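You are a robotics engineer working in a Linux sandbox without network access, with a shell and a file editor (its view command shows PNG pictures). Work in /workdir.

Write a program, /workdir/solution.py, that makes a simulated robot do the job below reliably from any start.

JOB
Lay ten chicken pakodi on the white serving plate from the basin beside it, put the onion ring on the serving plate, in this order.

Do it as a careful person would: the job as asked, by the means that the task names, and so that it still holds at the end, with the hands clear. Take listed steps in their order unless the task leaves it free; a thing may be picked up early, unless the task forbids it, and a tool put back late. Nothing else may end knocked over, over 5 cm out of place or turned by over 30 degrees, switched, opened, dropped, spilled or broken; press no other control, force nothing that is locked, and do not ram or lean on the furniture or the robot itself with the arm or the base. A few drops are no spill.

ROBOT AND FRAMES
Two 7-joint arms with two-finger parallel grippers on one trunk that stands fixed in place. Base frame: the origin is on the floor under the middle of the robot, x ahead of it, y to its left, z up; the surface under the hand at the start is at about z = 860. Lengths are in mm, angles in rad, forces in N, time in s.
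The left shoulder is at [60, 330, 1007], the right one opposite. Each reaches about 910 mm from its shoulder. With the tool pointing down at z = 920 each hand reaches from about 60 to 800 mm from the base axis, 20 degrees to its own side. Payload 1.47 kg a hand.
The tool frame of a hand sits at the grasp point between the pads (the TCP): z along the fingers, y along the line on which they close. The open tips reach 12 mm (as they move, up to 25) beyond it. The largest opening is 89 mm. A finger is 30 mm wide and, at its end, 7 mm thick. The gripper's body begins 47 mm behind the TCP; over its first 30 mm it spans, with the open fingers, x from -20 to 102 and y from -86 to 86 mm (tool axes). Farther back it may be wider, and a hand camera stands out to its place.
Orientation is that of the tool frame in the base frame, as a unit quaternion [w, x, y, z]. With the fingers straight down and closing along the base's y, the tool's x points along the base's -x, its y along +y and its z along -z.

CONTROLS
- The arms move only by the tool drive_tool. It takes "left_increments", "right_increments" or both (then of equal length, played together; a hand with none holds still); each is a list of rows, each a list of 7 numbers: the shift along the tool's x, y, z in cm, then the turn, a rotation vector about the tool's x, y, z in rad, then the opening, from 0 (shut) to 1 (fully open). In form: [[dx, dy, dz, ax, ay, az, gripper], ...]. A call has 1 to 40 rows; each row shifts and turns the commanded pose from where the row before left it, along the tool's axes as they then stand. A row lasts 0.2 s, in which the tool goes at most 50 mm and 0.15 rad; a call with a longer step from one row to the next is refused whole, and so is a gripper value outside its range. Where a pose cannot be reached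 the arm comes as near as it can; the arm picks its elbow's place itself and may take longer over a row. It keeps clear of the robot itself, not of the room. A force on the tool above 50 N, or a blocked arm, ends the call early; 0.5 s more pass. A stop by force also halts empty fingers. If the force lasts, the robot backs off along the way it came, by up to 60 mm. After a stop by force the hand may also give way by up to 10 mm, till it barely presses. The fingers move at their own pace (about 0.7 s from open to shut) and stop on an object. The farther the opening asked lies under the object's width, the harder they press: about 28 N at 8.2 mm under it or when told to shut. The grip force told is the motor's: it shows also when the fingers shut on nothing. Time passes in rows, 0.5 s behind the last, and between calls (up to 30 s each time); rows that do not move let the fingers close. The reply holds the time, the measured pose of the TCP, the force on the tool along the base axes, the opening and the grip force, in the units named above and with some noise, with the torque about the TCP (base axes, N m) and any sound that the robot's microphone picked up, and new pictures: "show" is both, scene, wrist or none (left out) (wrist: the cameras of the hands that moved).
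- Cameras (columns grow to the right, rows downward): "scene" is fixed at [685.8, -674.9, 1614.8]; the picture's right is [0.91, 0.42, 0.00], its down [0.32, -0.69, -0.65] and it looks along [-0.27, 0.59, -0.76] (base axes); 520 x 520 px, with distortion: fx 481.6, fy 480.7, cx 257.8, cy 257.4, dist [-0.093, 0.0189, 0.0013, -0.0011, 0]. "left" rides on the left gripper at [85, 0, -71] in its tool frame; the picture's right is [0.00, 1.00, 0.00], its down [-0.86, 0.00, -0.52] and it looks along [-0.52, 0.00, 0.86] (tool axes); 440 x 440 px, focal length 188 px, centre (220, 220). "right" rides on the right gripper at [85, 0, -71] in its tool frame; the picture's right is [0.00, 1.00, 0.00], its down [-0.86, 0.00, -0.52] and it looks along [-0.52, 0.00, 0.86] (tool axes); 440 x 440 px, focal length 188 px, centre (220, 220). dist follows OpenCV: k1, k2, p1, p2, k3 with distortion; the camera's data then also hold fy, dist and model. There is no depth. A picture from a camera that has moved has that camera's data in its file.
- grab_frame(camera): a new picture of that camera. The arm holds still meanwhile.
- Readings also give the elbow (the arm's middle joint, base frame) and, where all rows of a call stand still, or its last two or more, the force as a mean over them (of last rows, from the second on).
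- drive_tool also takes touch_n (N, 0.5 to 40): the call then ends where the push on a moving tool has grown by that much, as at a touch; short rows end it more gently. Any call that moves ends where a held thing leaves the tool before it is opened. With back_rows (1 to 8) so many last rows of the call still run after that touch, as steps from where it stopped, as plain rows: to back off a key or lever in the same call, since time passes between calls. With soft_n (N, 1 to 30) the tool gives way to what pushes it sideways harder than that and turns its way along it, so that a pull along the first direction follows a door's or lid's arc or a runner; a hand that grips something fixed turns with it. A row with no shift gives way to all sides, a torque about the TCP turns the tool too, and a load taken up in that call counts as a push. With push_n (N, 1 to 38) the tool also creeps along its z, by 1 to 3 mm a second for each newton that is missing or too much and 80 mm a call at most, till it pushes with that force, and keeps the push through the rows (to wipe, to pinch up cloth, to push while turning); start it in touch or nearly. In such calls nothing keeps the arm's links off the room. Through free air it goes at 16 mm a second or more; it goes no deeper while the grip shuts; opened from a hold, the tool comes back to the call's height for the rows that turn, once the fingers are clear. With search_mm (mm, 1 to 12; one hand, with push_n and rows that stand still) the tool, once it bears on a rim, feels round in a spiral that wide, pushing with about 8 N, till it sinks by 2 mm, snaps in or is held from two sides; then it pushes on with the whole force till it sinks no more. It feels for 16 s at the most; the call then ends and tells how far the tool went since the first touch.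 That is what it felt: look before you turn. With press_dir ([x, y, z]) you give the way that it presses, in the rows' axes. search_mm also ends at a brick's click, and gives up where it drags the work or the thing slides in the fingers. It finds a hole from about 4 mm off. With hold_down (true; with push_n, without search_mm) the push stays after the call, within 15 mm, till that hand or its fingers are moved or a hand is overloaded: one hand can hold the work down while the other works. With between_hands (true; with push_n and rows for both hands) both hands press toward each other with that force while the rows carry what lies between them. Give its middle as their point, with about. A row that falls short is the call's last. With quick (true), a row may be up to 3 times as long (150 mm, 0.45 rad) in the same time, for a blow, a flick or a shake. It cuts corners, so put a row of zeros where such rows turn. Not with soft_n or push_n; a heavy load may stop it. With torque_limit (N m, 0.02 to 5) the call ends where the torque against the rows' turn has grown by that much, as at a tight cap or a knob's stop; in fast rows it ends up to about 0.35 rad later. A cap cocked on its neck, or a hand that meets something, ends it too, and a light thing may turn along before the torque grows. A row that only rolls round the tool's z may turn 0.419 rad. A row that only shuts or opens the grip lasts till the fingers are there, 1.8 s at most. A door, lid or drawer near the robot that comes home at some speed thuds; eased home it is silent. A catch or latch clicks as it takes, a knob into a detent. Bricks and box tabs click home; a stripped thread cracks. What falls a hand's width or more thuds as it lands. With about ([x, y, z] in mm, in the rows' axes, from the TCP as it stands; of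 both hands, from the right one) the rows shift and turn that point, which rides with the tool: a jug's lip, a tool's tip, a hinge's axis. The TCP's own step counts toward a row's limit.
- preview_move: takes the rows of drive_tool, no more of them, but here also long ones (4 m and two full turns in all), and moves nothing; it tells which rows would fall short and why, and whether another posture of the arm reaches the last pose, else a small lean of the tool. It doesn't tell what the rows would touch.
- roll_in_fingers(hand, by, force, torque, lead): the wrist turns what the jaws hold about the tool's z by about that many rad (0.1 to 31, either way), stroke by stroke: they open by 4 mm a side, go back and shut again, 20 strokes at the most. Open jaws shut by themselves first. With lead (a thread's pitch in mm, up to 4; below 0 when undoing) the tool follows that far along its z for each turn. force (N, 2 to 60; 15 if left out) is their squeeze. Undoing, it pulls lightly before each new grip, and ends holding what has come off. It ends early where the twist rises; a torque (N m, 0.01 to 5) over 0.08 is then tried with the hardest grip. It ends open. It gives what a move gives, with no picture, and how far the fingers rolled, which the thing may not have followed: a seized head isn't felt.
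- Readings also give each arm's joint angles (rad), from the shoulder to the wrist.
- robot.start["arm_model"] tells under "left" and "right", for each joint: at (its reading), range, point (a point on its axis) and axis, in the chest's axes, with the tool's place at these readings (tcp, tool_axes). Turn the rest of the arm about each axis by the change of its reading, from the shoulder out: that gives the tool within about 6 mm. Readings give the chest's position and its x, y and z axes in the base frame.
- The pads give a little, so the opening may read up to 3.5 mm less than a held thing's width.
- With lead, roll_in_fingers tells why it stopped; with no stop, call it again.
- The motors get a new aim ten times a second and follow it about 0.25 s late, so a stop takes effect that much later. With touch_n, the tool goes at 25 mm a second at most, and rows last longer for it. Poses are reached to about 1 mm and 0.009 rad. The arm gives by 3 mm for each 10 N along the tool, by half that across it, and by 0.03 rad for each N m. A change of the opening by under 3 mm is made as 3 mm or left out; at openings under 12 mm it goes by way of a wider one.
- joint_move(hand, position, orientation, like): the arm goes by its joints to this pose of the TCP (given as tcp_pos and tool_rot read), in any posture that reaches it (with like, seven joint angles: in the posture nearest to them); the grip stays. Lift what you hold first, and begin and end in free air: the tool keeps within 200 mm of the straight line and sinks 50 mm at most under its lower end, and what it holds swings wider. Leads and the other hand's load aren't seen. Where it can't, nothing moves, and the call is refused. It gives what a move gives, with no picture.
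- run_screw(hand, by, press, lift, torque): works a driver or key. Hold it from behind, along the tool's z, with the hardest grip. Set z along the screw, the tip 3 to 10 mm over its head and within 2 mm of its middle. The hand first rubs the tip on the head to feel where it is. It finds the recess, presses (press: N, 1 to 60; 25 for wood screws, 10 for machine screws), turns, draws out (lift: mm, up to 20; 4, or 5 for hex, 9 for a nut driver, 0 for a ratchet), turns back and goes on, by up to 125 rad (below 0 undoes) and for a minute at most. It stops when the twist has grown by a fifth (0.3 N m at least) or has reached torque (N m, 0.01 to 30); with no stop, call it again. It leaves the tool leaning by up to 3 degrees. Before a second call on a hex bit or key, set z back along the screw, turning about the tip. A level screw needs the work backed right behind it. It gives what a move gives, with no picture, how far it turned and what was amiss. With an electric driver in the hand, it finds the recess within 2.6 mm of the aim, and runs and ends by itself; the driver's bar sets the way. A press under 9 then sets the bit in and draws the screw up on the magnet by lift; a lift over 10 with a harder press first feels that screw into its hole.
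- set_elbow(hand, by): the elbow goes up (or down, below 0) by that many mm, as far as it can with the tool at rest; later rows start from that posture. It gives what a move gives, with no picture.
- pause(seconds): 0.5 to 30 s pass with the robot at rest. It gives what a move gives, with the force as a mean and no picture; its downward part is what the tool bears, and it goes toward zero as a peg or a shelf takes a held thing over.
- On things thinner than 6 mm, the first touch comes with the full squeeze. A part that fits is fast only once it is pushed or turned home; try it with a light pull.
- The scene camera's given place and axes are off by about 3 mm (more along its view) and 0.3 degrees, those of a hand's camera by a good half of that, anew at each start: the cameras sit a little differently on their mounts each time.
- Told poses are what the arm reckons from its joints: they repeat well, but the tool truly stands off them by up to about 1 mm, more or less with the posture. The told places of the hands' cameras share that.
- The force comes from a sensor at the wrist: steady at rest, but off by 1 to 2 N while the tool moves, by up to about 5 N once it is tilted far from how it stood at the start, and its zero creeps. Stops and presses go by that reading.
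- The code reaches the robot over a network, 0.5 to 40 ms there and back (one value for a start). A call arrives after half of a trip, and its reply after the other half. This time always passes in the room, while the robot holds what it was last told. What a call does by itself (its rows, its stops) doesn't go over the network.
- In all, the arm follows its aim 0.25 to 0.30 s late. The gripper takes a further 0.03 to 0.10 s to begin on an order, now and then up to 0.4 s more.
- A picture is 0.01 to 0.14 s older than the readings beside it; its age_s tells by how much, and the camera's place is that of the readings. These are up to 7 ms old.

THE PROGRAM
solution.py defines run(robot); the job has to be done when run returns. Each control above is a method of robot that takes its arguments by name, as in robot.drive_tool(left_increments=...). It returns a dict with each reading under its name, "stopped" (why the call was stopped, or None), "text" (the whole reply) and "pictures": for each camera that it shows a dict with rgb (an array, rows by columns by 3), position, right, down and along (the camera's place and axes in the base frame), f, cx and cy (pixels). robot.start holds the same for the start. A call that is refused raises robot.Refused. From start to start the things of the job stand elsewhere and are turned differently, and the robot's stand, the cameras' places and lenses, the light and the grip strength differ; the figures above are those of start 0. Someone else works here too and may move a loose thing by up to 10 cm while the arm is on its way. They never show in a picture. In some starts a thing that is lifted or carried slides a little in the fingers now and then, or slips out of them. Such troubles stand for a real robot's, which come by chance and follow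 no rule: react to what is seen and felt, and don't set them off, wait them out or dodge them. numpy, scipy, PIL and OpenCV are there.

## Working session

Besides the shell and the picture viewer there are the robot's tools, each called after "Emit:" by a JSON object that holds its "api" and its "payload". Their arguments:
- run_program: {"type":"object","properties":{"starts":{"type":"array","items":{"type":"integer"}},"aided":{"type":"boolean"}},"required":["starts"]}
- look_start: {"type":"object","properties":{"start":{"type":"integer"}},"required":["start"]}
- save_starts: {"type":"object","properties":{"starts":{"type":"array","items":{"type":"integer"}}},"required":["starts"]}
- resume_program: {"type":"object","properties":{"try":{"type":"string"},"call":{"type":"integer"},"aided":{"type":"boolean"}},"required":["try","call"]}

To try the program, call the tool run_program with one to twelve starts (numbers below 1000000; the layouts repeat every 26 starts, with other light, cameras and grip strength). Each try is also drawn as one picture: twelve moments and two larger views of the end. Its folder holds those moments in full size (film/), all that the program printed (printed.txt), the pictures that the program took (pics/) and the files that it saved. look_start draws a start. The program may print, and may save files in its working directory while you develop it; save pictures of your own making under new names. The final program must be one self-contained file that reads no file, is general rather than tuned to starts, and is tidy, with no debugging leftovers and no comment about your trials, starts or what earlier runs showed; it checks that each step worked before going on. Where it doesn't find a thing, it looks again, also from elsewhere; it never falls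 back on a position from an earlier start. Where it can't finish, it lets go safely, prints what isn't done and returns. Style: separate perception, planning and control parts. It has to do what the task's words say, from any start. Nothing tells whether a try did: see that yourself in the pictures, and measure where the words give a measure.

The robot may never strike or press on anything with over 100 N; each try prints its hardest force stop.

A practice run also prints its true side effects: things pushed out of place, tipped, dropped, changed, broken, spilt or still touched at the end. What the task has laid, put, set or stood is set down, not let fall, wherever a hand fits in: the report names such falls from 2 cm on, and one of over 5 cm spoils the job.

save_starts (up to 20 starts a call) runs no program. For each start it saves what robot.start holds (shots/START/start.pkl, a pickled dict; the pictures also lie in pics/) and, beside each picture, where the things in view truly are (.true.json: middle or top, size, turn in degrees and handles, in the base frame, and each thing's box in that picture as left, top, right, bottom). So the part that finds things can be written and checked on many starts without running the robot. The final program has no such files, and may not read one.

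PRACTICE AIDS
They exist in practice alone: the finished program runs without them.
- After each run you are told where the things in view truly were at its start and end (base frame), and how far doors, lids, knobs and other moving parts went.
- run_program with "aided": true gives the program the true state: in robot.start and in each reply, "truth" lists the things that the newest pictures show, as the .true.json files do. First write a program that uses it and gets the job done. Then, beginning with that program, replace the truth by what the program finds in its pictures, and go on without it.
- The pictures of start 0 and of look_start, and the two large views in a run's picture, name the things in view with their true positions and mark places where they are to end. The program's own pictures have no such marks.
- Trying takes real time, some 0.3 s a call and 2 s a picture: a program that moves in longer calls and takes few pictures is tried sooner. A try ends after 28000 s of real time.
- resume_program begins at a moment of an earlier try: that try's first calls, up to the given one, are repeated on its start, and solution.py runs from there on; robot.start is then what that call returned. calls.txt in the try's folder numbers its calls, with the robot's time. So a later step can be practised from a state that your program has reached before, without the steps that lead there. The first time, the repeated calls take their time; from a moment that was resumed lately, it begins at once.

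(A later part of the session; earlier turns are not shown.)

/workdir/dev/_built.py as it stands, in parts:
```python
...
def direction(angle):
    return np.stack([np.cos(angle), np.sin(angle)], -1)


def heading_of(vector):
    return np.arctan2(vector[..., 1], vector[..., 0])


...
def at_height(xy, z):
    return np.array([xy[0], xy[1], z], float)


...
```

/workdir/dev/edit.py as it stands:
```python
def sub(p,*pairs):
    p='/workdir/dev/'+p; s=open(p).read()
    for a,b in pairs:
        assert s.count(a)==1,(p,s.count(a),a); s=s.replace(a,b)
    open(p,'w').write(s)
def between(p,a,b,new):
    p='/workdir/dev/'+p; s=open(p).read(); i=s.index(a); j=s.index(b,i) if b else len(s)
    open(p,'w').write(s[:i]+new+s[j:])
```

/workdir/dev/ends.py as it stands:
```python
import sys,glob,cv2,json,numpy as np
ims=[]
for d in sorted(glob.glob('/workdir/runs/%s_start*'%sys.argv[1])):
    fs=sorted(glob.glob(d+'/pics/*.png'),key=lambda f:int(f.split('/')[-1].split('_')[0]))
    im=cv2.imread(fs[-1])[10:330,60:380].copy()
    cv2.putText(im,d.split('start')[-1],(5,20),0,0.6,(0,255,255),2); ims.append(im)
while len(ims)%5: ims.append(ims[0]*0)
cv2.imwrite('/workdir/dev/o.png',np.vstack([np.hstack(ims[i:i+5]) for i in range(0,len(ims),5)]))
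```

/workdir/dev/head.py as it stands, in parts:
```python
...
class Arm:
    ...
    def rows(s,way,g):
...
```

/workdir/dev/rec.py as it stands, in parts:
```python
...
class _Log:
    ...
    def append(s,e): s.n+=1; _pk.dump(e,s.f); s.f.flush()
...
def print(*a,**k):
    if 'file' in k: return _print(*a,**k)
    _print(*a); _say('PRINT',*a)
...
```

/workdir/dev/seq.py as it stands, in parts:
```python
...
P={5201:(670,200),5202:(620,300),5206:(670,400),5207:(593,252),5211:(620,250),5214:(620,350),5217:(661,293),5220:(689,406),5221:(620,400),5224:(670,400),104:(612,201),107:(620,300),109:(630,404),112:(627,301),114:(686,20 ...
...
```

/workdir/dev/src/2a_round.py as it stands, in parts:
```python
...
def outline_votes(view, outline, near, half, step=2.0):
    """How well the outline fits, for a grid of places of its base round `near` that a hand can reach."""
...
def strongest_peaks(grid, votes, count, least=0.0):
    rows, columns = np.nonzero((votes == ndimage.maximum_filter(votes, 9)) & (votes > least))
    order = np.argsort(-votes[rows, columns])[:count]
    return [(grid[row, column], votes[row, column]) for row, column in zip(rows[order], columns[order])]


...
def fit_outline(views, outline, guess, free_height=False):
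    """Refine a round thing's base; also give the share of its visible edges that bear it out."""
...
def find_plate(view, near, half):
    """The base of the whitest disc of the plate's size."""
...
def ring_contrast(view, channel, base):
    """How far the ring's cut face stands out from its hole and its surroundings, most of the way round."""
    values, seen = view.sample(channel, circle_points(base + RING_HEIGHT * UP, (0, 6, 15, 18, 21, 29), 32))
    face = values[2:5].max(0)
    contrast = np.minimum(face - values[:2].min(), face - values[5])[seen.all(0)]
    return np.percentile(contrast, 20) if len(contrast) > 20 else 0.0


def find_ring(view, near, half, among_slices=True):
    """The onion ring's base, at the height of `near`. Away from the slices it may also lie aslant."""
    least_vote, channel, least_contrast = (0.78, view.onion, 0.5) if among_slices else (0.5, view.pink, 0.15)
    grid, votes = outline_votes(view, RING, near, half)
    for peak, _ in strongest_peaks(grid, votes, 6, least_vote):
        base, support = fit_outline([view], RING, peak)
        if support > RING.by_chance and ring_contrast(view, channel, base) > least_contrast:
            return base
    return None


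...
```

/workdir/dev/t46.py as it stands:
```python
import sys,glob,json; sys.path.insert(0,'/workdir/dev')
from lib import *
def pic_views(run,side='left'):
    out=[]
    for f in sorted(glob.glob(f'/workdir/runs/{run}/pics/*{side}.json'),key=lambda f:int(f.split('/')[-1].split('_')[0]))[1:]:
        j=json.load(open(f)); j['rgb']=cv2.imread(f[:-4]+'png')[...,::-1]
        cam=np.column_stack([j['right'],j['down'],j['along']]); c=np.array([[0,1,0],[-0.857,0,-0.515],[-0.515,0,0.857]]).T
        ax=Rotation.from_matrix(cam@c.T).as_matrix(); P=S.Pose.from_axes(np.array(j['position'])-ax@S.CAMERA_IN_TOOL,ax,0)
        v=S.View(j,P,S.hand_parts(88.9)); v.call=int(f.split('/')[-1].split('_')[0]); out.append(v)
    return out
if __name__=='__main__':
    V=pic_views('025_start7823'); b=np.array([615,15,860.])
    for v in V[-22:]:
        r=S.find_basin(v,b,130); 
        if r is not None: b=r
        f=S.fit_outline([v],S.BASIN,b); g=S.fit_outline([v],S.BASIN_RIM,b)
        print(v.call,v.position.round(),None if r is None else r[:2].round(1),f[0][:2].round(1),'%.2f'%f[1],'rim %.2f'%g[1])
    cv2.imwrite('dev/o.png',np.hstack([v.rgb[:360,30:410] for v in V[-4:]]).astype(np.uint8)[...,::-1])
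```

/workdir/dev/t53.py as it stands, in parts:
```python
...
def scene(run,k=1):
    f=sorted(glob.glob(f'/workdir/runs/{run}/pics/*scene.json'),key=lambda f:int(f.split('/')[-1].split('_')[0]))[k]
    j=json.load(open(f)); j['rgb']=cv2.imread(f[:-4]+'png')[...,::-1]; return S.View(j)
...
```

```bash
cd /workdir/dev && python t55.py | grep "lost\|moved\|nocal"; sed -n 78,175p src/2a_round.py
```

```text
018_start45 B[596. 116.] P[618. 399.] w1.01 m[ 0.3  1.4 -1.2] b moved@83 p moved@199 b jump@269 [577. 124.] {b: [19,0,58,1],p: [15,0,28,1]} wmin 0.83
021_start5201 B[649. -69.] P[676. 207.] w1.19 m[ 1.8 -0.5  1.2] p moved@643 p moved@645 p moved@647 {b: [29,0,87,0],p: [12,0,24,3]} wmin 1.05
        return values, cv2.remap(self.clear, pixels, None, cv2.INTER_LINEAR) > 0.99


def circle_points(centre, radii, count):
    """Points on level circles, indexed [radius, angle]."""
    spokes = direction(np.arange(count) * 2 * np.pi / count)
    level = np.multiply.outer(np.asarray(radii, float), spokes)
    return centre + np.concatenate([level, np.zeros_like(level[..., :1])], -1)


def outline_votes(view, outline, near, half, step=2.0):
    """How well the outline fits, for a grid of places of its base round `near` that a hand can reach."""
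    margin = int(np.ceil(max(edge[1] for edge in outline.edges) / step)) + 2
    grid = level_grid(near, (round(half / step) + margin) * step, near[2], step)
    offsets = level_grid((0, 0), margin * step, 0, step)[..., :2]
    votes = 0.0
    for height, radius, sign in outline.edges:
        values, seen = view.sample(getattr(view, outline.channel), grid + height * UP)
        slope = np.dstack(np.gradient(blur(values, 0.7)))
        size = np.linalg.norm(slope, axis=-1)
        order = 1 if sign else 2
        field = direction(order * heading_of(slope)) * (ndimage.binary_erosion(seen) * size / (size + 0.03))[..., None]
        band = np.exp(-0.5 * ((np.linalg.norm(offsets, axis=-1) - radius) / (0.7 * step * order)) ** 2)
        kernel = (sign or 1) * direction(order * heading_of(offsets)) * (band / band.sum())[..., None]
        votes = votes + sum(cv2.filter2D(field[..., i], -1, kernel[..., i]) for i in (0, 1))
    inner = (slice(margin, -margin),) * 2
    return grid[inner], votes[inner] * within_reach(grid[inner]) / len(outline.edges)


def strongest_peaks(grid, votes, count, least=0.0):
    rows, columns = np.nonzero((votes == ndimage.maximum_filter(votes, 9)) & (votes > least))
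    order = np.argsort(-votes[rows, columns])[:count]
    return [(grid[row, column], votes[row, column]) for row, column in zip(rows[order], columns[order])]


def edge_slopes(view, channel, centre, radii, sign):
    """How steeply the channel changes across circles of evenly spaced radii, and which spokes are in sight."""
    if not sign:
        (inner, seen), (outer, seen_too) = (edge_slopes(view, channel, centre, radii + side * LEDGE_WIDTH / 2, 1)
                                            for side in (-1, 1))
        return np.sqrt(abs(inner * outer)), seen & seen_too
    values, seen = view.sample(channel, circle_points(centre, radii, SPOKES))
    slopes = ndimage.gaussian_filter1d(values, 1.5, axis=0, order=1, mode="nearest") / (radii[1] - radii[0])
    return sign * slopes, seen.all(0)


def edge_misfits(view, outline, base, search):
    """For each spoke in sight: how far the edge lies outside the outline, and how a shift moves it."""
    steps = np.arange(-search, search + 0.01, 0.4)
    misfits, effects, strengths = [], [], []
    for height, radius, sign in outline.edges:
        centre = base + height * UP
        slope, keep = edge_slopes(view, getattr(view, outline.channel), centre, radius + steps, sign)
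        weights = np.maximum(slope - 0.6 * slope.max(0), 0) * (abs(steps[:, None] - steps[slope.argmax(0)]) < 2)
        spokes = direction(np.arange(SPOKES) * 2 * np.pi / SPOKES)
        ray = circle_points(centre, (radius,), SPOKES)[0] - view.position
        rise = -(spokes * ray[:, :2]).sum(1) / ray[:, 2]
        misfits.append((steps @ weights / (weights.sum(0) + 1e-9))[keep])
        effects.append(np.column_stack([spokes, rise])[keep])
        strengths.append(slope.max(0)[keep])
    return np.concatenate(misfits), np.concatenate(effects), np.concatenate(strengths)


def fit_outline(views, outline, guess, free_height=False):
    """Refine a round thing's base; also give the share of its visible edges that bear it out."""
    base, free = np.array(guess, float), 3 if free_height else 2
    support = 0.0
    for search in (5.2, 4.0, 4.0, 3.2):
        found = [edge_misfits(view, outline, base, search) for view in views]
        misfit, effect, strength = (np.concatenate(column) for column in zip(*found))
        if len(misfit) < 25:
            return base, 0.0
        sharp = strength > 0.03
        shift = np.zeros(free)
        for _ in range(4):
            weight = sharp / (1 + ((misfit - effect[:, :free] @ shift) / outline.tolerance) ** 2)
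            weighted = effect[:, :free].T * weight
            shift = np.linalg.solve(weighted @ effect[:, :free] + 0.05 * np.eye(free), weighted @ misfit)
        base[:free] += shift
        support = np.mean(sharp & (abs(misfit - effect[:, :free] @ shift) < outline.tolerance))
    return base, support


def find_basin(view, near, half, heights=(0.0,)):
    """The basin's base. With several `heights` to start from, its height is fitted as well."""
    best, most = None, 0.7
    for height in heights:
        for peak, vote in strongest_peaks(*outline_votes(view, BASIN, at_height(near, COUNTER_Z + height), half), 3):
            base, support = fit_outline([view], BASIN, peak, len(heights) > 1)
            if vote + support > most:
                best, most = base, vote + support
    return best


def whiteness(view, base):
    """How much lighter than the counter the pale border of the disc at `base` is, less its unevenness."""
    inside, seen = view.sample(view.rgb, circle_points(base + 18 * UP, np.arange(76, 106, 4), 48))
    around, seen_around = view.sample(view.light, circle_points(base + 18 * UP, (122, 128), 48))
```

```bash
cd /workdir/dev && python - <<'EOF'
from edit import *
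sub('src/2a_round.py',
('''        order = 1 if sign else 2
        field = direction(order * heading_of(slope)) * (ndimage.binary_erosion(seen) * size / (size + 0.03))[..., None]
''','''        order = 1 if sign else 2  # doubling the angles makes opposite slopes count alike
        trust = ndimage.binary_erosion(seen) * size / (size + 0.03)
        bearings = direction(order * heading_of(slope)) * trust[..., None]
'''),('cv2.filter2D(field[..., i]','cv2.filter2D(bearings[..., i]'))
EOF
cat > t59.py <<'EOF'
from t53 import *
def best(v,near,half,slices):
    grid,votes=S.outline_votes(v,S.RING,near,half); out=[]
    for peak,vote in S.strongest_peaks(grid,votes,3,0.3):
        b,sup=S.fit_outline([v],S.RING,peak)
        out.append((b,vote,sup,S.ring_contrast(v,v.onion if slices else v.pink,b)))
    return out
def work(run):
    sv=scene(run); rows=[]
    c=best(sv,S.at_height(S.WORK_MIDDLE,S.BOARD_Z),S.WORK_HALF,True); r=S.find_ring(sv,S.at_height(S.WORK_MIDDLE,S.BOARD_Z),S.WORK_HALF)
    p=S.find_plate(sv,S.WORK_MIDDLE,S.WORK_HALF)
    if r is None: print(run,'not in scene',[np.round(x[1:],2) for x in c]); r=c[0][0]
    for b,*t in c: rows.append((run,0,0 if np.linalg.norm(b-r)<5 else 1,*t))
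    V=sorted(pic_views(run,'left')+pic_views(run,'right'),key=lambda v:v.call)
    for v in V:
        if 1060<v.position[2]<1072 and np.linalg.norm((v.position-r)[:2])<60:
            for i,(b,*t) in enumerate(best(v,S.at_height(r,S.BOARD_Z),150,True)): rows.append((run,v.call,2 if i==0 else 3,*t))
    for v in V[-4:]:
        if 1060<v.position[2]<1072 and np.linalg.norm((v.position-p)[:2])<110 and run!='025_start7823':
            for i,(b,*t) in enumerate(best(v,S.at_height(p,866),100,False)): rows.append((run,v.call,4 if i==0 else 5,*t))
    return rows
if __name__=='__main__':
    runs=[r for r in sorted(os.listdir('/workdir/runs')) if r[:3] in('020','021','025','019','018','026')]
    with Pool(2) as P: R=sum(P.map(work,runs),[])
    A=np.array([r[2:] for r in R]); np.set_printoptions(precision=2,suppress=True,linewidth=150)
    for k,n in enumerate(('scene true','scene false','board 1st','board other','plate 1st','plate other')):
        m=A[:,0]==k; print(n,m.sum(),*[f'{c} {np.percentile(A[m,j],(0,2,10,50,98,100))}' for j,c in ((1,'vote'),(2,'sup'),(3,'contrast'))])
    for r in R:
        if r[2]==2 and (r[3]<0.8 or r[5]<0.6 or r[4]<0.5) or r[2]==4 and (r[3]<0.55 or r[5]<0.2): print(r[:3],np.round(r[3:],2))
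EOF
python t59.py
```

```text
scene true 45 vote [0.85 0.86 0.88 0.91 0.94 0.94] sup [0.66 0.76 0.84 0.91 1.   1.  ] contrast [0.97 1.01 1.23 2.24 2.71 2.71]
scene false 90 vote [0.41 0.41 0.42 0.56 0.71 0.72] sup [0.35 0.39 0.42 0.57 0.72 0.78] contrast [-0.25 -0.11 -0.05  0.48  1.94  1.97]
board 1st 222 vote [0.87 0.89 0.91 0.93 0.95 0.95] sup [0.79 0.85 0.9  1.   1.   1.  ] contrast [0.58 0.65 0.9  1.32 2.36 2.44]
board other 430 vote [0.31 0.34 0.38 0.46 0.62 0.65] sup [0.31 0.4  0.46 0.54 0.67 0.72] contrast [-1.7  -0.1  -0.02  0.12  2.15  2.41]
plate 1st 172 vote [0.8  0.82 0.84 0.86 0.89 0.9 ] sup [0.66 0.68 0.81 0.95 1.   1.  ] contrast [0.23 0.26 0.29 0.34 0.49 0.51]
plate other 325 vote [0.3  0.31 0.32 0.36 0.48 0.53] sup [0.3  0.37 0.43 0.52 0.63 0.71] contrast [-0.36 -0.22 -0.12 -0.02  0.08  0.13]
('020_start104', 488, 2) [0.87 0.99 0.58]
```

```bash
cd /workdir && sed -i 's/(0.78, view.onion, 0.5) if/(0.78, view.onion, 0.35) if/' dev/src/2a_round.py && cat dev/src/*.py > solution.py && cp solution.py dev/final_027.py && awk 'length>120' solution.py; python - <<'EOF'
import ast,re
s=open('/workdir/solution.py').read(); t=ast.parse(s)
names=set()
for n in ast.walk(t):
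    if isinstance(n,(ast.FunctionDef,ast.ClassDef)): names.add(n.name)
for n in t.body:
    if isinstance(n,ast.Assign):
        for x in ast.walk(n.targets[0]):
            if isinstance(x,ast.Name): names.add(x.id)
    if isinstance(n,(ast.Import,ast.ImportFrom)): names|={a.asname or a.name for a in n.names}
print('unused',[n for n in names if len(re.findall(r'\b'+n+r'\b',s))<2], len(s.splitlines()))
exec(s,{'__name__':'__main__'})
EOF
```

```text
unused ['run'] 1621
```

Emit:
{"api": "run_program", "payload": {"starts": [10401,10403,10405,10408,10411,10413,10416,10419,10422,10423]}}

```text
start 10401: the program ran to its end; ended at 863 s after 554 calls; force stops 0; side effects: none; picture: runs/027_start10401/film.png
truly, at the start (base frame, mm): serving plate middle [670.0, 200.0, 871.0], turned -90.0 degrees; chicken pakodi middle [698.0, -115.0, 877.0], turned 43.0 degrees; chicken pakodi middle [641.0, -34.0, 875.0], turned -157.0 degrees; chicken pakodi middle [590.0, -106.0, 875.0], turned -50.0 degrees; chicken pakodi middle [673.0, -60.0, 876.0], turned 155.0 degrees; chicken pakodi middle [592.0, -40.0, 876.0], turned -117.0 degrees; chicken pakodi middle [643.0, -116.0, 873.0], turned -9.0 degrees; chicken pakodi middle [629.0, -8.0, 885.0], turned -156.0 degrees; chicken pakodi middle [601.0, -140.0, 879.0], turned 1.0 degrees; chicken pakodi middle [676.0, -94.0, 883.0], turned 55.0 degrees; chicken pakodi middle [617.0, -99.0, 875.0], turned 61.0 degrees; chicken pakodi middle [669.0, -149.0, 880.0], turned 21.0 degrees; chicken pakodi middle [695.0, -35.0, 883.0], turned 135.0 degrees; onion ring middle [514.0, -416.0, 887.0], turned -87.0 degrees; onion slice middle [562.0, -311.0, 882.0], turned -131.0 degrees; pakodi basin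 middle [642.0, -79.0, 904.0], turned -88.0 degrees
truly, at the end (base frame, mm): serving plate middle [671.0, 200.0, 871.0], turned -90.0 degrees; chicken pakodi middle [647.0, 247.0, 878.0], turned 58.0 degrees; chicken pakodi middle [696.0, 145.0, 878.0], turned -156.0 degrees; chicken pakodi middle [736.0, 218.0, 880.0], turned -37.0 degrees; chicken pakodi middle [615.0, 238.0, 881.0], turned -103.0 degrees; chicken pakodi middle [673.0, 226.0, 877.0], turned 38.0 degrees; chicken pakodi middle [697.0, 274.0, 881.0], turned -23.0 degrees; chicken pakodi middle [620.0, -10.0, 880.0], turned -154.0 degrees; chicken pakodi middle [743.0, 185.0, 885.0], turned -73.0 degrees; chicken pakodi middle [715.0, 190.0, 879.0], turned 105.0 degrees; chicken pakodi middle [713.0, 240.0, 877.0], turned 97.0 degrees; chicken pakodi middle [665.0, -144.0, 877.0], turned 25.0 degrees; chicken pakodi middle [649.0, 280.0, 899.0], turned -114.0 degrees; onion ring middle [650.0, 180.0, 872.0], turned 13.0 degrees; onion slice middle [562.0, -311.0, 882.0], turned -131.0 degrees; onion slice middle [588.0, -391.0, 882.0], turned 2.0 degrees
truly, parts that move: middle table drawer slides from 0 (shut) to 330 (open) mm: 0 at the start, 0 to 0 on the way, 0 at the end; left table drawer slides from 0 (shut) to 330 (open) mm: 0 at the start, 0 to 0 on the way, 0 at the end

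start 10403: the program ran to its end; ended at 755 s after 506 calls; force stops 0; side effects: none; picture: runs/027_start10403/film.png
truly, at the start (base frame, mm): serving plate middle [620.0, 300.0, 871.0], turned -90.0 degrees; chicken pakodi middle [706.0, -13.0, 877.0], turned 39.0 degrees; chicken pakodi middle [655.0, 72.0, 875.0], turned -161.0 degrees; chicken pakodi middle [599.0, 4.0, 875.0], turned -54.0 degrees; chicken pakodi middle [684.0, 44.0, 876.0], turned 152.0 degrees; chicken pakodi middle [605.0, 69.0, 876.0], turned -121.0 degrees; chicken pakodi middle [651.0, -10.0, 873.0], turned -13.0 degrees; chicken pakodi middle [644.0, 99.0, 885.0], turned -160.0 degrees; chicken pakodi middle [607.0, -31.0, 879.0], turned -3.0 degrees; chicken pakodi middle [685.0, 10.0, 883.0], turned 51.0 degrees; chicken pakodi middle [626.0, 9.0, 875.0], turned 57.0 degrees; chicken pakodi middle [675.0, -44.0, 880.0], turned 17.0 degrees; chicken pakodi middle [708.0, 67.0, 883.0], turned 131.0 degrees; onion ring middle [517.0, -366.0, 887.0], turned -73.0 degrees; onion slice middle [539.0, -252.0, 882.0], turned -117.0 degrees; onion slice middle [570.0, -277.0, 882.0], turned -78.0 degrees
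truly, at the end (base frame, mm): serving plate middle [621.0, 297.0, 871.0], turned -91.0 degrees; chicken pakodi middle [703.0, -10.0, 877.0], turned 49.0 degrees; chicken pakodi middle [596.0, 358.0, 879.0], turned 160.0 degrees; chicken pakodi middle [676.0, 349.0, 883.0], turned -2.0 degrees; chicken pakodi middle [673.0, 272.0, 882.0], turned -162.0 degrees; chicken pakodi middle [680.0, 310.0, 879.0], turned 124.0 degrees; chicken pakodi middle [640.0, 373.0, 881.0], turned 28.0 degrees; chicken pakodi middle [644.0, 234.0, 885.0], turned -170.0 degrees; chicken pakodi middle [641.0, 300.0, 878.0], turned -159.0 degrees; chicken pakodi middle [614.0, 319.0, 879.0], turned -158.0 degrees; chicken pakodi middle [646.0, 341.0, 876.0], turned 123.0 degrees; chicken pakodi middle [672.0, -41.0, 879.0], turned 17.0 degrees; chicken pakodi middle [563.0, 326.0, 887.0], turned -173.0 degrees; onion ring middle [588.0, 270.0, 872.0], turned 3.0 degrees; onion slice middle [539.0, -252.0, 882.0], turned -117.0 degrees; onion slice middle [570.0, -277.0, 882.0], turned -78.0 degrees
truly, parts that move: middle table drawer slides from 0 (shut) to 330 (open) mm: 0 at the start, 0 to 0 on the way, 0 at the end

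start 10405: the program ran to its end; ended at 641 s after 435 calls; force stops 0; side effects: none; picture: runs/027_start10405/film.png
truly, at the start (base frame, mm): serving plate middle [630.0, 404.0, 871.0], turned -88.0 degrees; chicken pakodi middle [683.0, 86.0, 877.0], turned 42.0 degrees; chicken pakodi middle [628.0, 168.0, 875.0], turned -158.0 degrees; chicken pakodi middle [575.0, 97.0, 875.0], turned -51.0 degrees; chicken pakodi middle [659.0, 142.0, 876.0], turned 155.0 degrees; chicken pakodi middle [578.0, 163.0, 876.0], turned -118.0 degrees; chicken pakodi middle [629.0, 86.0, 873.0], turned -9.0 degrees; chicken pakodi middle [615.0, 195.0, 885.0], turned -157.0 degrees; chicken pakodi middle [586.0, 63.0, 879.0], turned 0.0 degrees; chicken pakodi middle [662.0, 108.0, 883.0], turned 54.0 degrees; chicken pakodi middle [602.0, 104.0, 875.0], turned 60.0 degrees; chicken pakodi middle [654.0, 53.0, 880.0], turned 20.0 degrees; chicken pakodi middle [681.0, 166.0, 883.0], turned 134.0 degrees; onion ring middle [483.0, -247.0, 887.0], turned -95.0 degrees; onion slice middle [545.0, -150.0, 882.0], turned -139.0 degrees; onion slice middle [565.0, -184.0, 882.0], turned -99.0 degrees
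truly, at the end (base frame, mm): serving plate middle [630.0, 407.0, 871.0], turned -88.0 degrees; chicken pakodi middle [687.0, 82.0, 877.0], turned 54.0 degrees; chicken pakodi middle [644.0, 392.0, 876.0], turned -135.0 degrees; chicken pakodi middle [683.0, 449.0, 880.0], turned 86.0 degrees; chicken pakodi middle [653.0, 351.0, 878.0], turned -71.0 degrees; chicken pakodi middle [695.0, 378.0, 882.0], turned 140.0 degrees; chicken pakodi middle [620.0, 356.0, 873.0], turned 36.0 degrees; chicken pakodi middle [586.0, 344.0, 894.0], turned 173.0 degrees; chicken pakodi middle [655.0, 465.0, 880.0], turned -90.0 degrees; chicken pakodi middle [613.0, 441.0, 879.0], turned 15.0 degrees; chicken pakodi middle [677.0, 419.0, 877.0], turned 64.0 degrees; chicken pakodi middle [651.0, 59.0, 877.0], turned 16.0 degrees; chicken pakodi middle [588.0, 466.0, 889.0], turned 17.0 degrees; onion ring middle [593.0, 406.0, 872.0], turned 12.0 degrees; lemon middle [613.0, -394.0, 908.0]; small chopping board middle [561.0, -269.0, 870.0], turned -97.0 degrees
truly, parts that move: middle table drawer slides from 0 (shut) to 330 (open) mm: 0 at the start, 0 to 0 on the way, 0 at the end

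start 10408: the program ran to its end; ended at 640 s after 432 calls; force stops 0; side effects: none; picture: runs/027_start10408/film.png
truly, at the start (base frame, mm): serving plate middle [627.0, 301.0, 871.0], turned -91.0 degrees; chicken pakodi middle [694.0, -9.0, 877.0], turned 43.0 degrees; chicken pakodi middle [637.0, 71.0, 875.0], turned -156.0 degrees; chicken pakodi middle [586.0, -1.0, 875.0], turned -49.0 degrees; chicken pakodi middle [668.0, 46.0, 876.0], turned 156.0 degrees; chicken pakodi middle [587.0, 65.0, 876.0], turned -117.0 degrees; chicken pakodi middle [640.0, -10.0, 873.0], turned -8.0 degrees; chicken pakodi middle [624.0, 98.0, 885.0], turned -156.0 degrees; chicken pakodi middle [597.0, -35.0, 879.0], turned 1.0 degrees; chicken pakodi middle [672.0, 12.0, 883.0], turned 56.0 degrees; chicken pakodi middle [613.0, 7.0, 875.0], turned 62.0 degrees; chicken pakodi middle [666.0, -43.0, 880.0], turned 21.0 degrees; chicken pakodi middle [691.0, 71.0, 883.0], turned 135.0 degrees; onion ring middle [511.0, -318.0, 887.0], turned -89.0 degrees; onion slice middle [563.0, -215.0, 882.0], turned -133.0 degrees; onion slice middle [586.0, -247.0, 882.0], turned -93.0 degrees
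truly, at the end (base frame, mm): serving plate middle [628.0, 301.0, 871.0], turned -90.0 degrees; chicken pakodi middle [699.0, -13.0, 877.0], turned 51.0 degrees; chicken pakodi middle [670.0, 256.0, 878.0], turned -107.0 degrees; chicken pakodi middle [695.0, 286.0, 880.0], turned -41.0 degrees; chicken pakodi middle [649.0, 318.0, 877.0], turned -161.0 degrees; chicken pakodi middle [698.0, 331.0, 884.0], turned -94.0 degrees; chicken pakodi middle [661.0, 361.0, 877.0], turned 1.0 degrees; chicken pakodi middle [591.0, 243.0, 886.0], turned 160.0 degrees; chicken pakodi middle [638.0, 236.0, 881.0], turned -143.0 degrees; chicken pakodi middle [636.0, 267.0, 881.0], turned -163.0 degrees; chicken pakodi middle [667.0, 298.0, 876.0], turned 72.0 degrees; chicken pakodi middle [664.0, -41.0, 877.0], turned 22.0 degrees; chicken pakodi middle [616.0, 357.0, 885.0], turned 152.0 degrees; onion ring middle [593.0, 318.0, 872.0], turned -154.0 degrees; onion slice middle [585.0, -296.0, 882.0], turned -1.0 degrees; small chopping board middle [591.0, -332.0, 870.0], turned -91.0 degrees
truly, parts that move: left table drawer slides from 0 (shut) to 330 (open) mm: 0 at the start, 0 to 0 on the way, 0 at the end; middle table drawer slides from 0 (shut) to 330 (open) mm: 0 at the start, 0 to 0 on the way, 0 at the end

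start 10411: the program ran to its end; ended at 847 s after 552 calls; force stops 0; side effects: none; picture: runs/027_start10411/film.png
truly, at the start (base frame, mm): serving plate middle [620.0, 250.0, 871.0], turned -90.0 degrees; chicken pakodi middle [711.0, -57.0, 877.0], turned 41.0 degrees; chicken pakodi middle [656.0, 26.0, 875.0], turned -158.0 degrees; chicken pakodi middle [603.0, -45.0, 875.0], turned -51.0 degrees; chicken pakodi middle [687.0, -1.0, 876.0], turned 154.0 degrees; chicken pakodi middle [606.0, 21.0, 876.0], turned -119.0 degrees; chicken pakodi middle [656.0, -56.0, 873.0], turned -10.0 degrees; chicken pakodi middle [644.0, 53.0, 885.0], turned -158.0 degrees; chicken pakodi middle [613.0, -79.0, 879.0], turned -1.0 degrees; chicken pakodi middle [690.0, -35.0, 883.0], turned 54.0 degrees; chicken pakodi middle [630.0, -38.0, 875.0], turned 59.0 degrees; chicken pakodi middle [681.0, -90.0, 880.0], turned 19.0 degrees; chicken pakodi middle [710.0, 23.0, 883.0], turned 133.0 degrees; onion ring middle [502.0, -348.0, 887.0], turned -100.0 degrees; onion slice middle [571.0, -255.0, 882.0], turned -143.0 degrees; onion slice middle [588.0, -291.0, 882.0], turned -104.0 degrees
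truly, at the end (base frame, mm): serving plate middle [619.0, 251.0, 871.0], turned -91.0 degrees; chicken pakodi middle [645.0, 221.0, 878.0], turned -168.0 degrees; chicken pakodi middle [554.0, 261.0, 879.0], turned -142.0 degrees; chicken pakodi middle [673.0, 292.0, 880.0], turned -16.0 degrees; chicken pakodi middle [642.0, 184.0, 881.0], turned 13.0 degrees; chicken pakodi middle [671.0, 257.0, 879.0], turned 142.0 degrees; chicken pakodi middle [648.0, 320.0, 880.0], turned 157.0 degrees; chicken pakodi middle [647.0, 44.0, 880.0], turned -152.0 degrees; chicken pakodi middle [600.0, 314.0, 882.0], turned 10.0 degrees; chicken pakodi middle [601.0, 284.0, 879.0], turned 167.0 degrees; chicken pakodi middle [641.0, 294.0, 876.0], turned 99.0 degrees; chicken pakodi middle [673.0, -94.0, 877.0], turned 14.0 degrees; chicken pakodi middle [553.0, 294.0, 893.0], turned -167.0 degrees; onion ring middle [600.0, 226.0, 872.0], turned -50.0 degrees; onion slice middle [579.0, -340.0, 882.0], turned -11.0 degrees; small chopping board middle [578.0, -376.0, 870.0], turned -102.0 degrees
truly, parts that move: middle table drawer slides from 0 (shut) to 330 (open) mm: 0 at the start, 0 to 0 on the way, 0 at the end

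start 10413: the program ran to its end; ended at 748 s after 519 calls; force stops 0; side effects: none; picture: runs/027_start10413/film.png
truly, at the start (base frame, mm): serving plate middle [620.0, 350.0, 871.0], turned -90.0 degrees; chicken pakodi middle [705.0, 42.0, 877.0], turned 41.0 degrees; chicken pakodi middle [651.0, 125.0, 875.0], turned -159.0 degrees; chicken pakodi middle [597.0, 55.0, 875.0], turned -52.0 degrees; chicken pakodi middle [682.0, 98.0, 876.0], turned 154.0 degrees; chicken pakodi middle [601.0, 121.0, 876.0], turned -119.0 degrees; chicken pakodi middle [651.0, 43.0, 873.0], turned -11.0 degrees; chicken pakodi middle [639.0, 152.0, 885.0], turned -158.0 degrees; chicken pakodi middle [607.0, 20.0, 879.0], turned -1.0 degrees; chicken pakodi middle [684.0, 64.0, 883.0], turned 53.0 degrees; chicken pakodi middle [624.0, 61.0, 875.0], turned 59.0 degrees; chicken pakodi middle [675.0, 9.0, 880.0], turned 19.0 degrees; chicken pakodi middle [705.0, 122.0, 883.0], turned 133.0 degrees; onion ring middle [522.0, -316.0, 887.0], turned -76.0 degrees; onion slice middle [550.0, -203.0, 882.0], turned -120.0 degrees; onion slice middle [594.0, -221.0, 886.0], turned -170.0 degrees
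truly, at the end (base frame, mm): serving plate middle [621.0, 350.0, 871.0], turned -90.0 degrees; chicken pakodi middle [663.0, 300.0, 881.0], turned 58.0 degrees; chicken pakodi middle [639.0, 151.0, 877.0], turned -22.0 degrees; chicken pakodi middle [690.0, 320.0, 882.0], turned -51.0 degrees; chicken pakodi middle [597.0, 293.0, 879.0], turned 154.0 degrees; chicken pakodi middle [604.0, 408.0, 879.0], turned -162.0 degrees; chicken pakodi middle [643.0, 345.0, 874.0], turned -26.0 degrees; chicken pakodi middle [685.0, 394.0, 890.0], turned 154.0 degrees; chicken pakodi middle [693.0, 357.0, 884.0], turned -47.0 degrees; chicken pakodi middle [639.0, 395.0, 879.0], turned -102.0 degrees; chicken pakodi middle [669.0, 348.0, 876.0], turned 130.0 degrees; chicken pakodi middle [632.0, 297.0, 878.0], turned 94.0 degrees; chicken pakodi middle [695.0, 131.0, 882.0], turned 124.0 degrees; onion ring middle [584.0, 337.0, 872.0], turned 35.0 degrees; onion slice middle [550.0, -203.0, 882.0], turned -120.0 degrees; onion slice middle [590.0, -278.0, 882.0], turned 12.0 degrees
truly, parts that move: middle table drawer slides from 0 (shut) to 330 (open) mm: 0 at the start, 0 to 0 on the way, 0 at the end

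start 10416: the program ran to its end; ended at 674 s after 445 calls; force stops 0; side effects: none; picture: runs/027_start10416/film.png
truly, at the start (base frame, mm): serving plate middle [620.0, 300.0, 871.0], turned -90.0 degrees; chicken pakodi middle [672.0, -26.0, 877.0], turned 38.0 degrees; chicken pakodi middle [622.0, 59.0, 875.0], turned -161.0 degrees; chicken pakodi middle [565.0, -8.0, 875.0], turned -54.0 degrees; chicken pakodi middle [651.0, 31.0, 876.0], turned 151.0 degrees; chicken pakodi middle [572.0, 57.0, 876.0], turned -122.0 degrees; chicken pakodi middle [618.0, -22.0, 873.0], turned -13.0 degrees; chicken pakodi middle [612.0, 87.0, 885.0], turned -161.0 degrees; chicken pakodi middle [573.0, -43.0, 879.0], turned -4.0 degrees; chicken pakodi middle [652.0, -3.0, 883.0], turned 51.0 degrees; chicken pakodi middle [592.0, -3.0, 875.0], turned 56.0 degrees; chicken pakodi middle [641.0, -57.0, 880.0], turned 16.0 degrees; chicken pakodi middle [676.0, 54.0, 883.0], turned 130.0 degrees; onion ring middle [512.0, -323.0, 887.0], turned -91.0 degrees; onion slice middle [567.0, -221.0, 882.0], turned -134.0 degrees; onion slice middle [589.0, -254.0, 882.0], turned -95.0 degrees
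truly, at the end (base frame, mm): serving plate middle [626.0, 299.0, 871.0], turned -87.0 degrees; chicken pakodi middle [645.0, 256.0, 878.0], turned 146.0 degrees; chicken pakodi middle [624.0, 231.0, 880.0], turned 145.0 degrees; chicken pakodi middle [675.0, 272.0, 876.0], turned -129.0 degrees; chicken pakodi middle [608.0, 353.0, 878.0], turned 147.0 degrees; chicken pakodi middle [693.0, 305.0, 881.0], turned -174.0 degrees; chicken pakodi middle [648.0, 292.0, 874.0], turned -19.0 degrees; chicken pakodi middle [574.0, 69.0, 882.0], turned -108.0 degrees; chicken pakodi middle [679.0, 249.0, 885.0], turned -132.0 degrees; chicken pakodi middle [646.0, 349.0, 880.0], turned 121.0 degrees; chicken pakodi middle [674.0, 334.0, 877.0], turned -176.0 degrees; chicken pakodi middle [639.0, -57.0, 879.0], turned 18.0 degrees; chicken pakodi middle [586.0, 236.0, 889.0], turned 97.0 degrees; onion ring middle [605.0, 298.0, 872.0], turned -64.0 degrees; onion slice middle [588.0, -303.0, 882.0], turned -2.0 degrees; small chopping board middle [592.0, -339.0, 870.0], turned -93.0 degrees
truly, parts that move: middle table drawer slides from 0 (shut) to 330 (open) mm: 0 at the start, 0 to 0 on the way, 0 at the end

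start 10419: the program ran to its end; ended at 684 s after 449 calls; force stops 0; side effects: none; picture: runs/027_start10419/film.png
truly, at the start (base frame, mm): serving plate middle [619.0, 392.0, 871.0], turned -92.0 degrees; chicken pakodi middle [655.0, 74.0, 877.0], turned 45.0 degrees; chicken pakodi middle [595.0, 152.0, 875.0], turned -154.0 degrees; chicken pakodi middle [546.0, 78.0, 875.0], turned -47.0 degrees; chicken pakodi middle [627.0, 128.0, 876.0], turned 158.0 degrees; chicken pakodi middle [545.0, 145.0, 876.0], turned -115.0 degrees; chicken pakodi middle [600.0, 71.0, 873.0], turned -6.0 degrees; chicken pakodi middle [581.0, 178.0, 885.0], turned -154.0 degrees; chicken pakodi middle [558.0, 45.0, 879.0], turned 3.0 degrees; chicken pakodi middle [632.0, 94.0, 883.0], turned 58.0 degrees; chicken pakodi middle [573.0, 87.0, 875.0], turned 63.0 degrees; chicken pakodi middle [627.0, 39.0, 880.0], turned 23.0 degrees; chicken pakodi middle [648.0, 154.0, 883.0], turned 137.0 degrees; onion ring middle [487.0, -233.0, 887.0], turned -90.0 degrees; onion slice middle [540.0, -130.0, 882.0], turned -134.0 degrees; onion slice middle [563.0, -163.0, 882.0], turned -94.0 degrees
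truly, at the end (base frame, mm): serving plate middle [620.0, 391.0, 871.0], turned -92.0 degrees; chicken pakodi middle [661.0, 70.0, 878.0], turned 53.0 degrees; chicken pakodi middle [668.0, 442.0, 880.0], turned 110.0 degrees; chicken pakodi middle [689.0, 409.0, 881.0], turned 49.0 degrees; chicken pakodi middle [617.0, 445.0, 877.0], turned 164.0 degrees; chicken pakodi middle [637.0, 410.0, 877.0], turned 6.0 degrees; chicken pakodi middle [607.0, 327.0, 877.0], turned 0.0 degrees; chicken pakodi middle [681.0, 357.0, 887.0], turned -152.0 degrees; chicken pakodi middle [638.0, 339.0, 879.0], turned -20.0 degrees; chicken pakodi middle [569.0, 447.0, 888.0], turned 21.0 degrees; chicken pakodi middle [669.0, 385.0, 877.0], turned 90.0 degrees; chicken pakodi middle [628.0, 40.0, 879.0], turned 25.0 degrees; chicken pakodi middle [563.0, 343.0, 889.0], turned 136.0 degrees; onion ring middle [595.0, 382.0, 872.0], turned -19.0 degrees; small chopping board middle [567.0, -248.0, 870.0], turned -92.0 degrees; onion slice middle [562.0, -212.0, 882.0], turned -2.0 degrees
truly, parts that move: middle table drawer slides from 0 (shut) to 330 (open) mm: 0 at the start, 0 to 0 on the way, 0 at the end; left table drawer slides from 0 (shut) to 330 (open) mm: 0 at the start, 0 to 0 on the way, 0 at the end

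start 10422: the program ran to its end; ended at 692 s after 465 calls; force stops 0; side effects: none; picture: runs/027_start10422/film.png
truly, at the start (base frame, mm): serving plate middle [636.0, 330.0, 871.0], turned -64.0 degrees; chicken pakodi middle [703.0, -28.0, 877.0], turned 38.0 degrees; chicken pakodi middle [654.0, 58.0, 875.0], turned -162.0 degrees; chicken pakodi middle [596.0, -9.0, 875.0], turned -55.0 degrees; chicken pakodi middle [683.0, 29.0, 876.0], turned 150.0 degrees; chicken pakodi middle [603.0, 56.0, 876.0], turned -122.0 degrees; chicken pakodi middle [649.0, -23.0, 873.0], turned -14.0 degrees; chicken pakodi middle [643.0, 85.0, 885.0], turned -161.0 degrees; chicken pakodi middle [604.0, -44.0, 879.0], turned -4.0 degrees; chicken pakodi middle [683.0, -5.0, 883.0], turned 50.0 degrees; chicken pakodi middle [623.0, -4.0, 875.0], turned 56.0 degrees; chicken pakodi middle [671.0, -59.0, 880.0], turned 16.0 degrees; chicken pakodi middle [707.0, 52.0, 883.0], turned 130.0 degrees; onion ring middle [463.0, -334.0, 887.0], turned -101.0 degrees; onion slice middle [535.0, -243.0, 882.0], turned -145.0 degrees; onion slice middle [551.0, -280.0, 882.0], turned -105.0 degrees
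truly, at the end (base frame, mm): serving plate middle [637.0, 330.0, 871.0], turned -64.0 degrees; chicken pakodi middle [584.0, 273.0, 886.0], turned 7.0 degrees; chicken pakodi middle [684.0, 288.0, 878.0], turned -60.0 degrees; chicken pakodi middle [703.0, 314.0, 880.0], turned -16.0 degrees; chicken pakodi middle [618.0, 392.0, 880.0], turned 108.0 degrees; chicken pakodi middle [701.0, 357.0, 882.0], turned -95.0 degrees; chicken pakodi middle [649.0, 326.0, 874.0], turned -92.0 degrees; chicken pakodi middle [665.0, 385.0, 884.0], turned -156.0 degrees; chicken pakodi middle [608.0, -40.0, 879.0], turned -5.0 degrees; chicken pakodi middle [629.0, 287.0, 879.0], turned -146.0 degrees; chicken pakodi middle [674.0, 331.0, 876.0], turned 93.0 degrees; chicken pakodi middle [671.0, -53.0, 877.0], turned 17.0 degrees; chicken pakodi middle [660.0, 266.0, 891.0], turned 16.0 degrees; onion ring middle [609.0, 334.0, 872.0], turned -74.0 degrees; small chopping board middle [539.0, -364.0, 870.0], turned -103.0 degrees; onion slice middle [562.0, -299.0, 886.0], turned -32.0 degrees
truly, parts that move: middle table drawer slides from 0 (shut) to 330 (open) mm: 0 at the start, 0 to 0 on the way, 0 at the end; left table drawer slides from 0 (shut) to 330 (open) mm: 0 at the start, 0 to 0 on the way, 0 at the end

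start 10423: the program ran to its end; ended at 830 s after 539 calls; force stops 0; side effects: none; picture: runs/027_start10423/film.png
truly, at the start (base frame, mm): serving plate middle [620.0, 300.0, 871.0], turned -90.0 degrees; chicken pakodi middle [668.0, -24.0, 877.0], turned 42.0 degrees; chicken pakodi middle [612.0, 58.0, 875.0], turned -158.0 degrees; chicken pakodi middle [560.0, -13.0, 875.0], turned -51.0 degrees; chicken pakodi middle [643.0, 32.0, 876.0], turned 155.0 degrees; chicken pakodi middle [562.0, 53.0, 876.0], turned -118.0 degrees; chicken pakodi middle [613.0, -23.0, 873.0], turned -9.0 degrees; chicken pakodi middle [600.0, 85.0, 885.0], turned -157.0 degrees; chicken pakodi middle [570.0, -47.0, 879.0], turned 0.0 degrees; chicken pakodi middle [646.0, -2.0, 883.0], turned 54.0 degrees; chicken pakodi middle [587.0, -6.0, 875.0], turned 60.0 degrees; chicken pakodi middle [638.0, -57.0, 880.0], turned 20.0 degrees; chicken pakodi middle [666.0, 57.0, 883.0], turned 134.0 degrees; onion ring middle [508.0, -315.0, 887.0], turned -110.0 degrees; pakodi basin middle [612.0, 13.0, 904.0], turned -89.0 degrees; onion slice middle [593.0, -237.0, 882.0], turned -154.0 degrees
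truly, at the end (base frame, mm): serving plate middle [620.0, 302.0, 871.0], turned -91.0 degrees; chicken pakodi middle [635.0, 354.0, 879.0], turned 117.0 degrees; chicken pakodi middle [590.0, 362.0, 880.0], turned 141.0 degrees; chicken pakodi middle [688.0, 273.0, 882.0], turned -53.0 degrees; chicken pakodi middle [591.0, 240.0, 881.0], turned 111.0 degrees; chicken pakodi middle [674.0, 342.0, 880.0], turned -57.0 degrees; chicken pakodi middle [636.0, 308.0, 874.0], turned 43.0 degrees; chicken pakodi middle [595.0, 80.0, 880.0], turned -164.0 degrees; chicken pakodi middle [623.0, 248.0, 878.0], turned -48.0 degrees; chicken pakodi middle [657.0, 259.0, 879.0], turned -120.0 degrees; chicken pakodi middle [670.0, 301.0, 876.0], turned 93.0 degrees; chicken pakodi middle [637.0, -57.0, 877.0], turned 21.0 degrees; chicken pakodi middle [558.0, 284.0, 886.0], turned 98.0 degrees; onion ring middle [595.0, 302.0, 872.0], turned -29.0 degrees; small chopping board middle [578.0, -357.0, 870.0], turned -112.0 degrees; onion slice middle [585.0, -322.0, 882.0], turned -22.0 degrees
truly, parts that move: middle table drawer slides from 0 (shut) to 330 (open) mm: 0 at the start, 0 to 0 on the way, 0 at the end
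```

```bash
cd /workdir && python dev/ends.py 027; cat dev/seq.py; cat runs/027_*/printed.txt
```

```text
import sys,glob,json,itertools,numpy as np
P={5201:(670,200),5202:(620,300),5206:(670,400),5207:(593,252),5211:(620,250),5214:(620,350),5217:(661,293),5220:(689,406),5221:(620,400),5224:(670,400),104:(612,201),107:(620,300),109:(630,404),112:(627,301),114:(686,204),117:(620,350),120:(620,300),123:(619,392),126:(636,330),129:(634,351)}
for d in sorted(glob.glob('/workdir/runs/%s_start*'%sys.argv[1])):
    s=int(d.split('start')[-1]); p=np.array(P[s])
    fs=sorted(glob.glob(d+'/pics/*.json'),key=lambda f:int(f.split('/')[-1].split('_')[0])); out=[]
    for f in fs:
        if 'scene' in f or '/000_' in f: continue
        j=json.load(open(f)); x=np.array(j['position']); view=abs(x[2]-1066)<2.5
        dy=p[1]-x[1]; zone='P' if dy<150 else 'B' if dy<470 else 'R'
        out.append((zone if view else zone.lower(),int(f.split('/')[-1].split('_')[0])))
    print(s,' '.join(k+(str(n) if (n:=len(list(g)))>1 else '') for k,g in itertools.groupby(out,key=lambda e:e[0])))
```

View /workdir/dev/o.png

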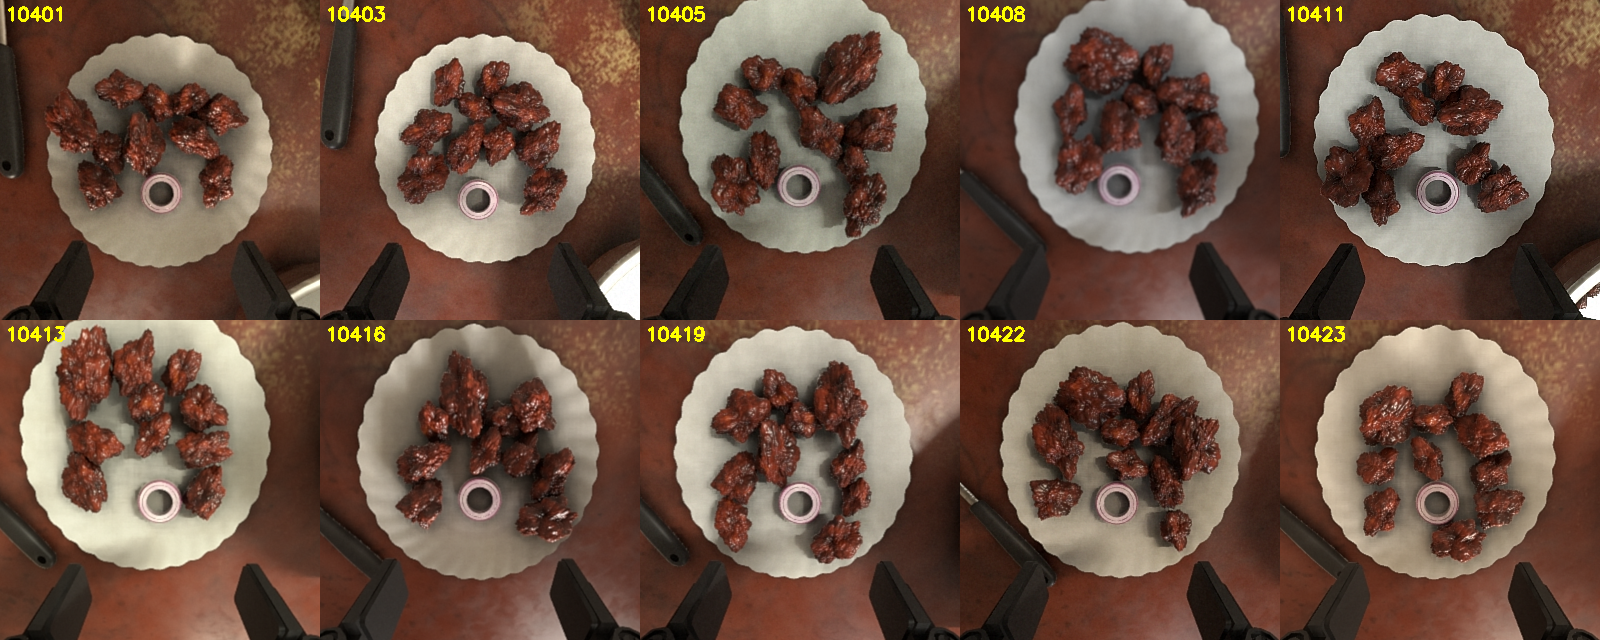

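```bash
cd /workdir && python - <<'EOF'
import sys; sys.path.insert(0,'dev')
from edit import *
sub('seq.py',("s=int(d.split('start')[-1]); p=np.array(P[s])","s=int(d.split('start')[-1]); p=np.array(L[s%26])"),
("for d in sorted(glob","L={k%26:v for k,v in P.items()}; L.update({4:(620,200),9:(620,350),12:(640,410),15:(620,250),18:(620,300),23:(620,300)})\nfor d in sorted(glob"))
EOF
python dev/seq.py 027 | sed 's/B4 b/b/g; s/p P3/+/g'; echo; python dev/seq.py 025 | sed 's/B4 b/b/g; s/p P3/+/g'
```

```text
10401 b3 P3 b b + b b + b b b b + b b + b b + b b b + b b b b b + b b + b + b b + b3 R5 r p4 P4 p
10403 b3 P3 b b + b + b b + b b + b + b + b b b b + b + b b + b b P18 b + b3 R5 r p4 P p P2 p
10405 b3 P3 b b b b + b + b + b + b b + b + + b + b + b b + b b + B4 R5 r p P8
10408 b3 P3 b b + b + b b + b b b + b b + b + b + b b + b b + b + B4 r R3 r R p P8
10411 b3 P3 b b b + b b + b b + b b b + b + b b b b + b b + B14 b + b + b b + + + b3 R5 r p4 P4 p
10413 b3 P3 b b b + b + b + b b + b + b b B6 b + b b + b b b + b b + b P18 b + B4 R4 r R p P8
10416 b3 P3 b b b b + b b + b + b b + b + b + b b b + b + + b + b + + B4 R r R2 r R p P8
10419 b3 P3 b b + b b + b b b + b b + b + b + b b + b + b b + b b + B4 R5 r p P8
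10422 b3 P3 b b + b + b b + b B3 b b b + b + b b + b + b + + b b + + b b + B4 R4 r R p P8
10423 b3 P3 b b b + b + b b + b b b b + b + b b + b b b b + b b b b + b + b b + B4 R4 r2 p P8

7800 b3 P3 b b b + b b + b b b + b B3 b + + b b b + b + b b + b b b + b b b + b b b b + b3 R5 r p P8
7804 b3 P3 b b + b + b b b + b + b b b + b + b b b + b b b + b + b b + + b3 R5 r p P8
7806 b3 P3 b b + b b b + b + b b + b b b + b b b b + b b + b + b b + b b + B4 R4 r2 p P8
7807 b3 P3 b b b + b + b + b b P3 b b + b b + b + b + b b + b b b + b3 R5 r p2 P p P5
7809 b3 P3 b b + b + b + b b b + b b + b + b b b + b b + b + b b + B4 R4 r2 p P8
7812 b3 P3 b b + b b b + b + b b b + b + b b b + b + b b + b + b b + B4 R5 r p P8
7815 b3 P3 b b b + b + b b + b + b B b B b b + b + b b + b b b + b + b b + b3 R5 r p4 P4 p
7818 b3 P3 b b + b + b + b b + b b + + b + b b + b + b + + b b + B4 r R3 r R p P8
7823 b3 P3 b b + b + b b b + p P r b p2 r2 P r b p2 P2
```

```bash
cd /workdir/dev && cat > t60.py <<'EOF'
from t46 import *
import itertools
ims=[]
for run,py in (('027_start10403',300),('027_start10413',350)):
    V=pic_views(run); z=[('P' if py-v.position[1]<150 else 'B') if abs(v.position[2]-1066)<2.5 else ('p' if py-v.position[1]<150 else 'b') for v in V]
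    s=''.join(z); i=s.index('P'*18)
    print(run,[v.call for v in V[i-5:i+1]],V[i+18].call)
    ims.append(np.hstack([V[k].rgb[:330,40:400] for k in (i-5,i-1,i,i+18)]))
    if 'bBBBBBBb' in s or 'PBBBBBBb' in s:
        k=s.index('BBBBBBb'); print([ (v.call,v.position.round().tolist()) for v in V[k-1:k+7]])
cv2.imwrite('o.png',np.vstack(ims).astype(np.uint8)[...,::-1])
EOF
python t60.py
```

```text
027_start10403 [422, 424, 426, 428, 430, 437] 473
027_start10413 [439, 441, 443, 445, 447, 455] 492
[(252, [746.0, 117.0, 1025.0]), (259, [650.0, 79.0, 1067.0]), (261, [645.0, 120.0, 1066.0]), (263, [647.0, 84.0, 1066.0]), (265, [640.0, 123.0, 1066.0]), (268, [615.0, 59.0, 1066.0]), (270, [684.0, 67.0, 1067.0]), (272, [751.0, 95.0, 1035.0])]
```

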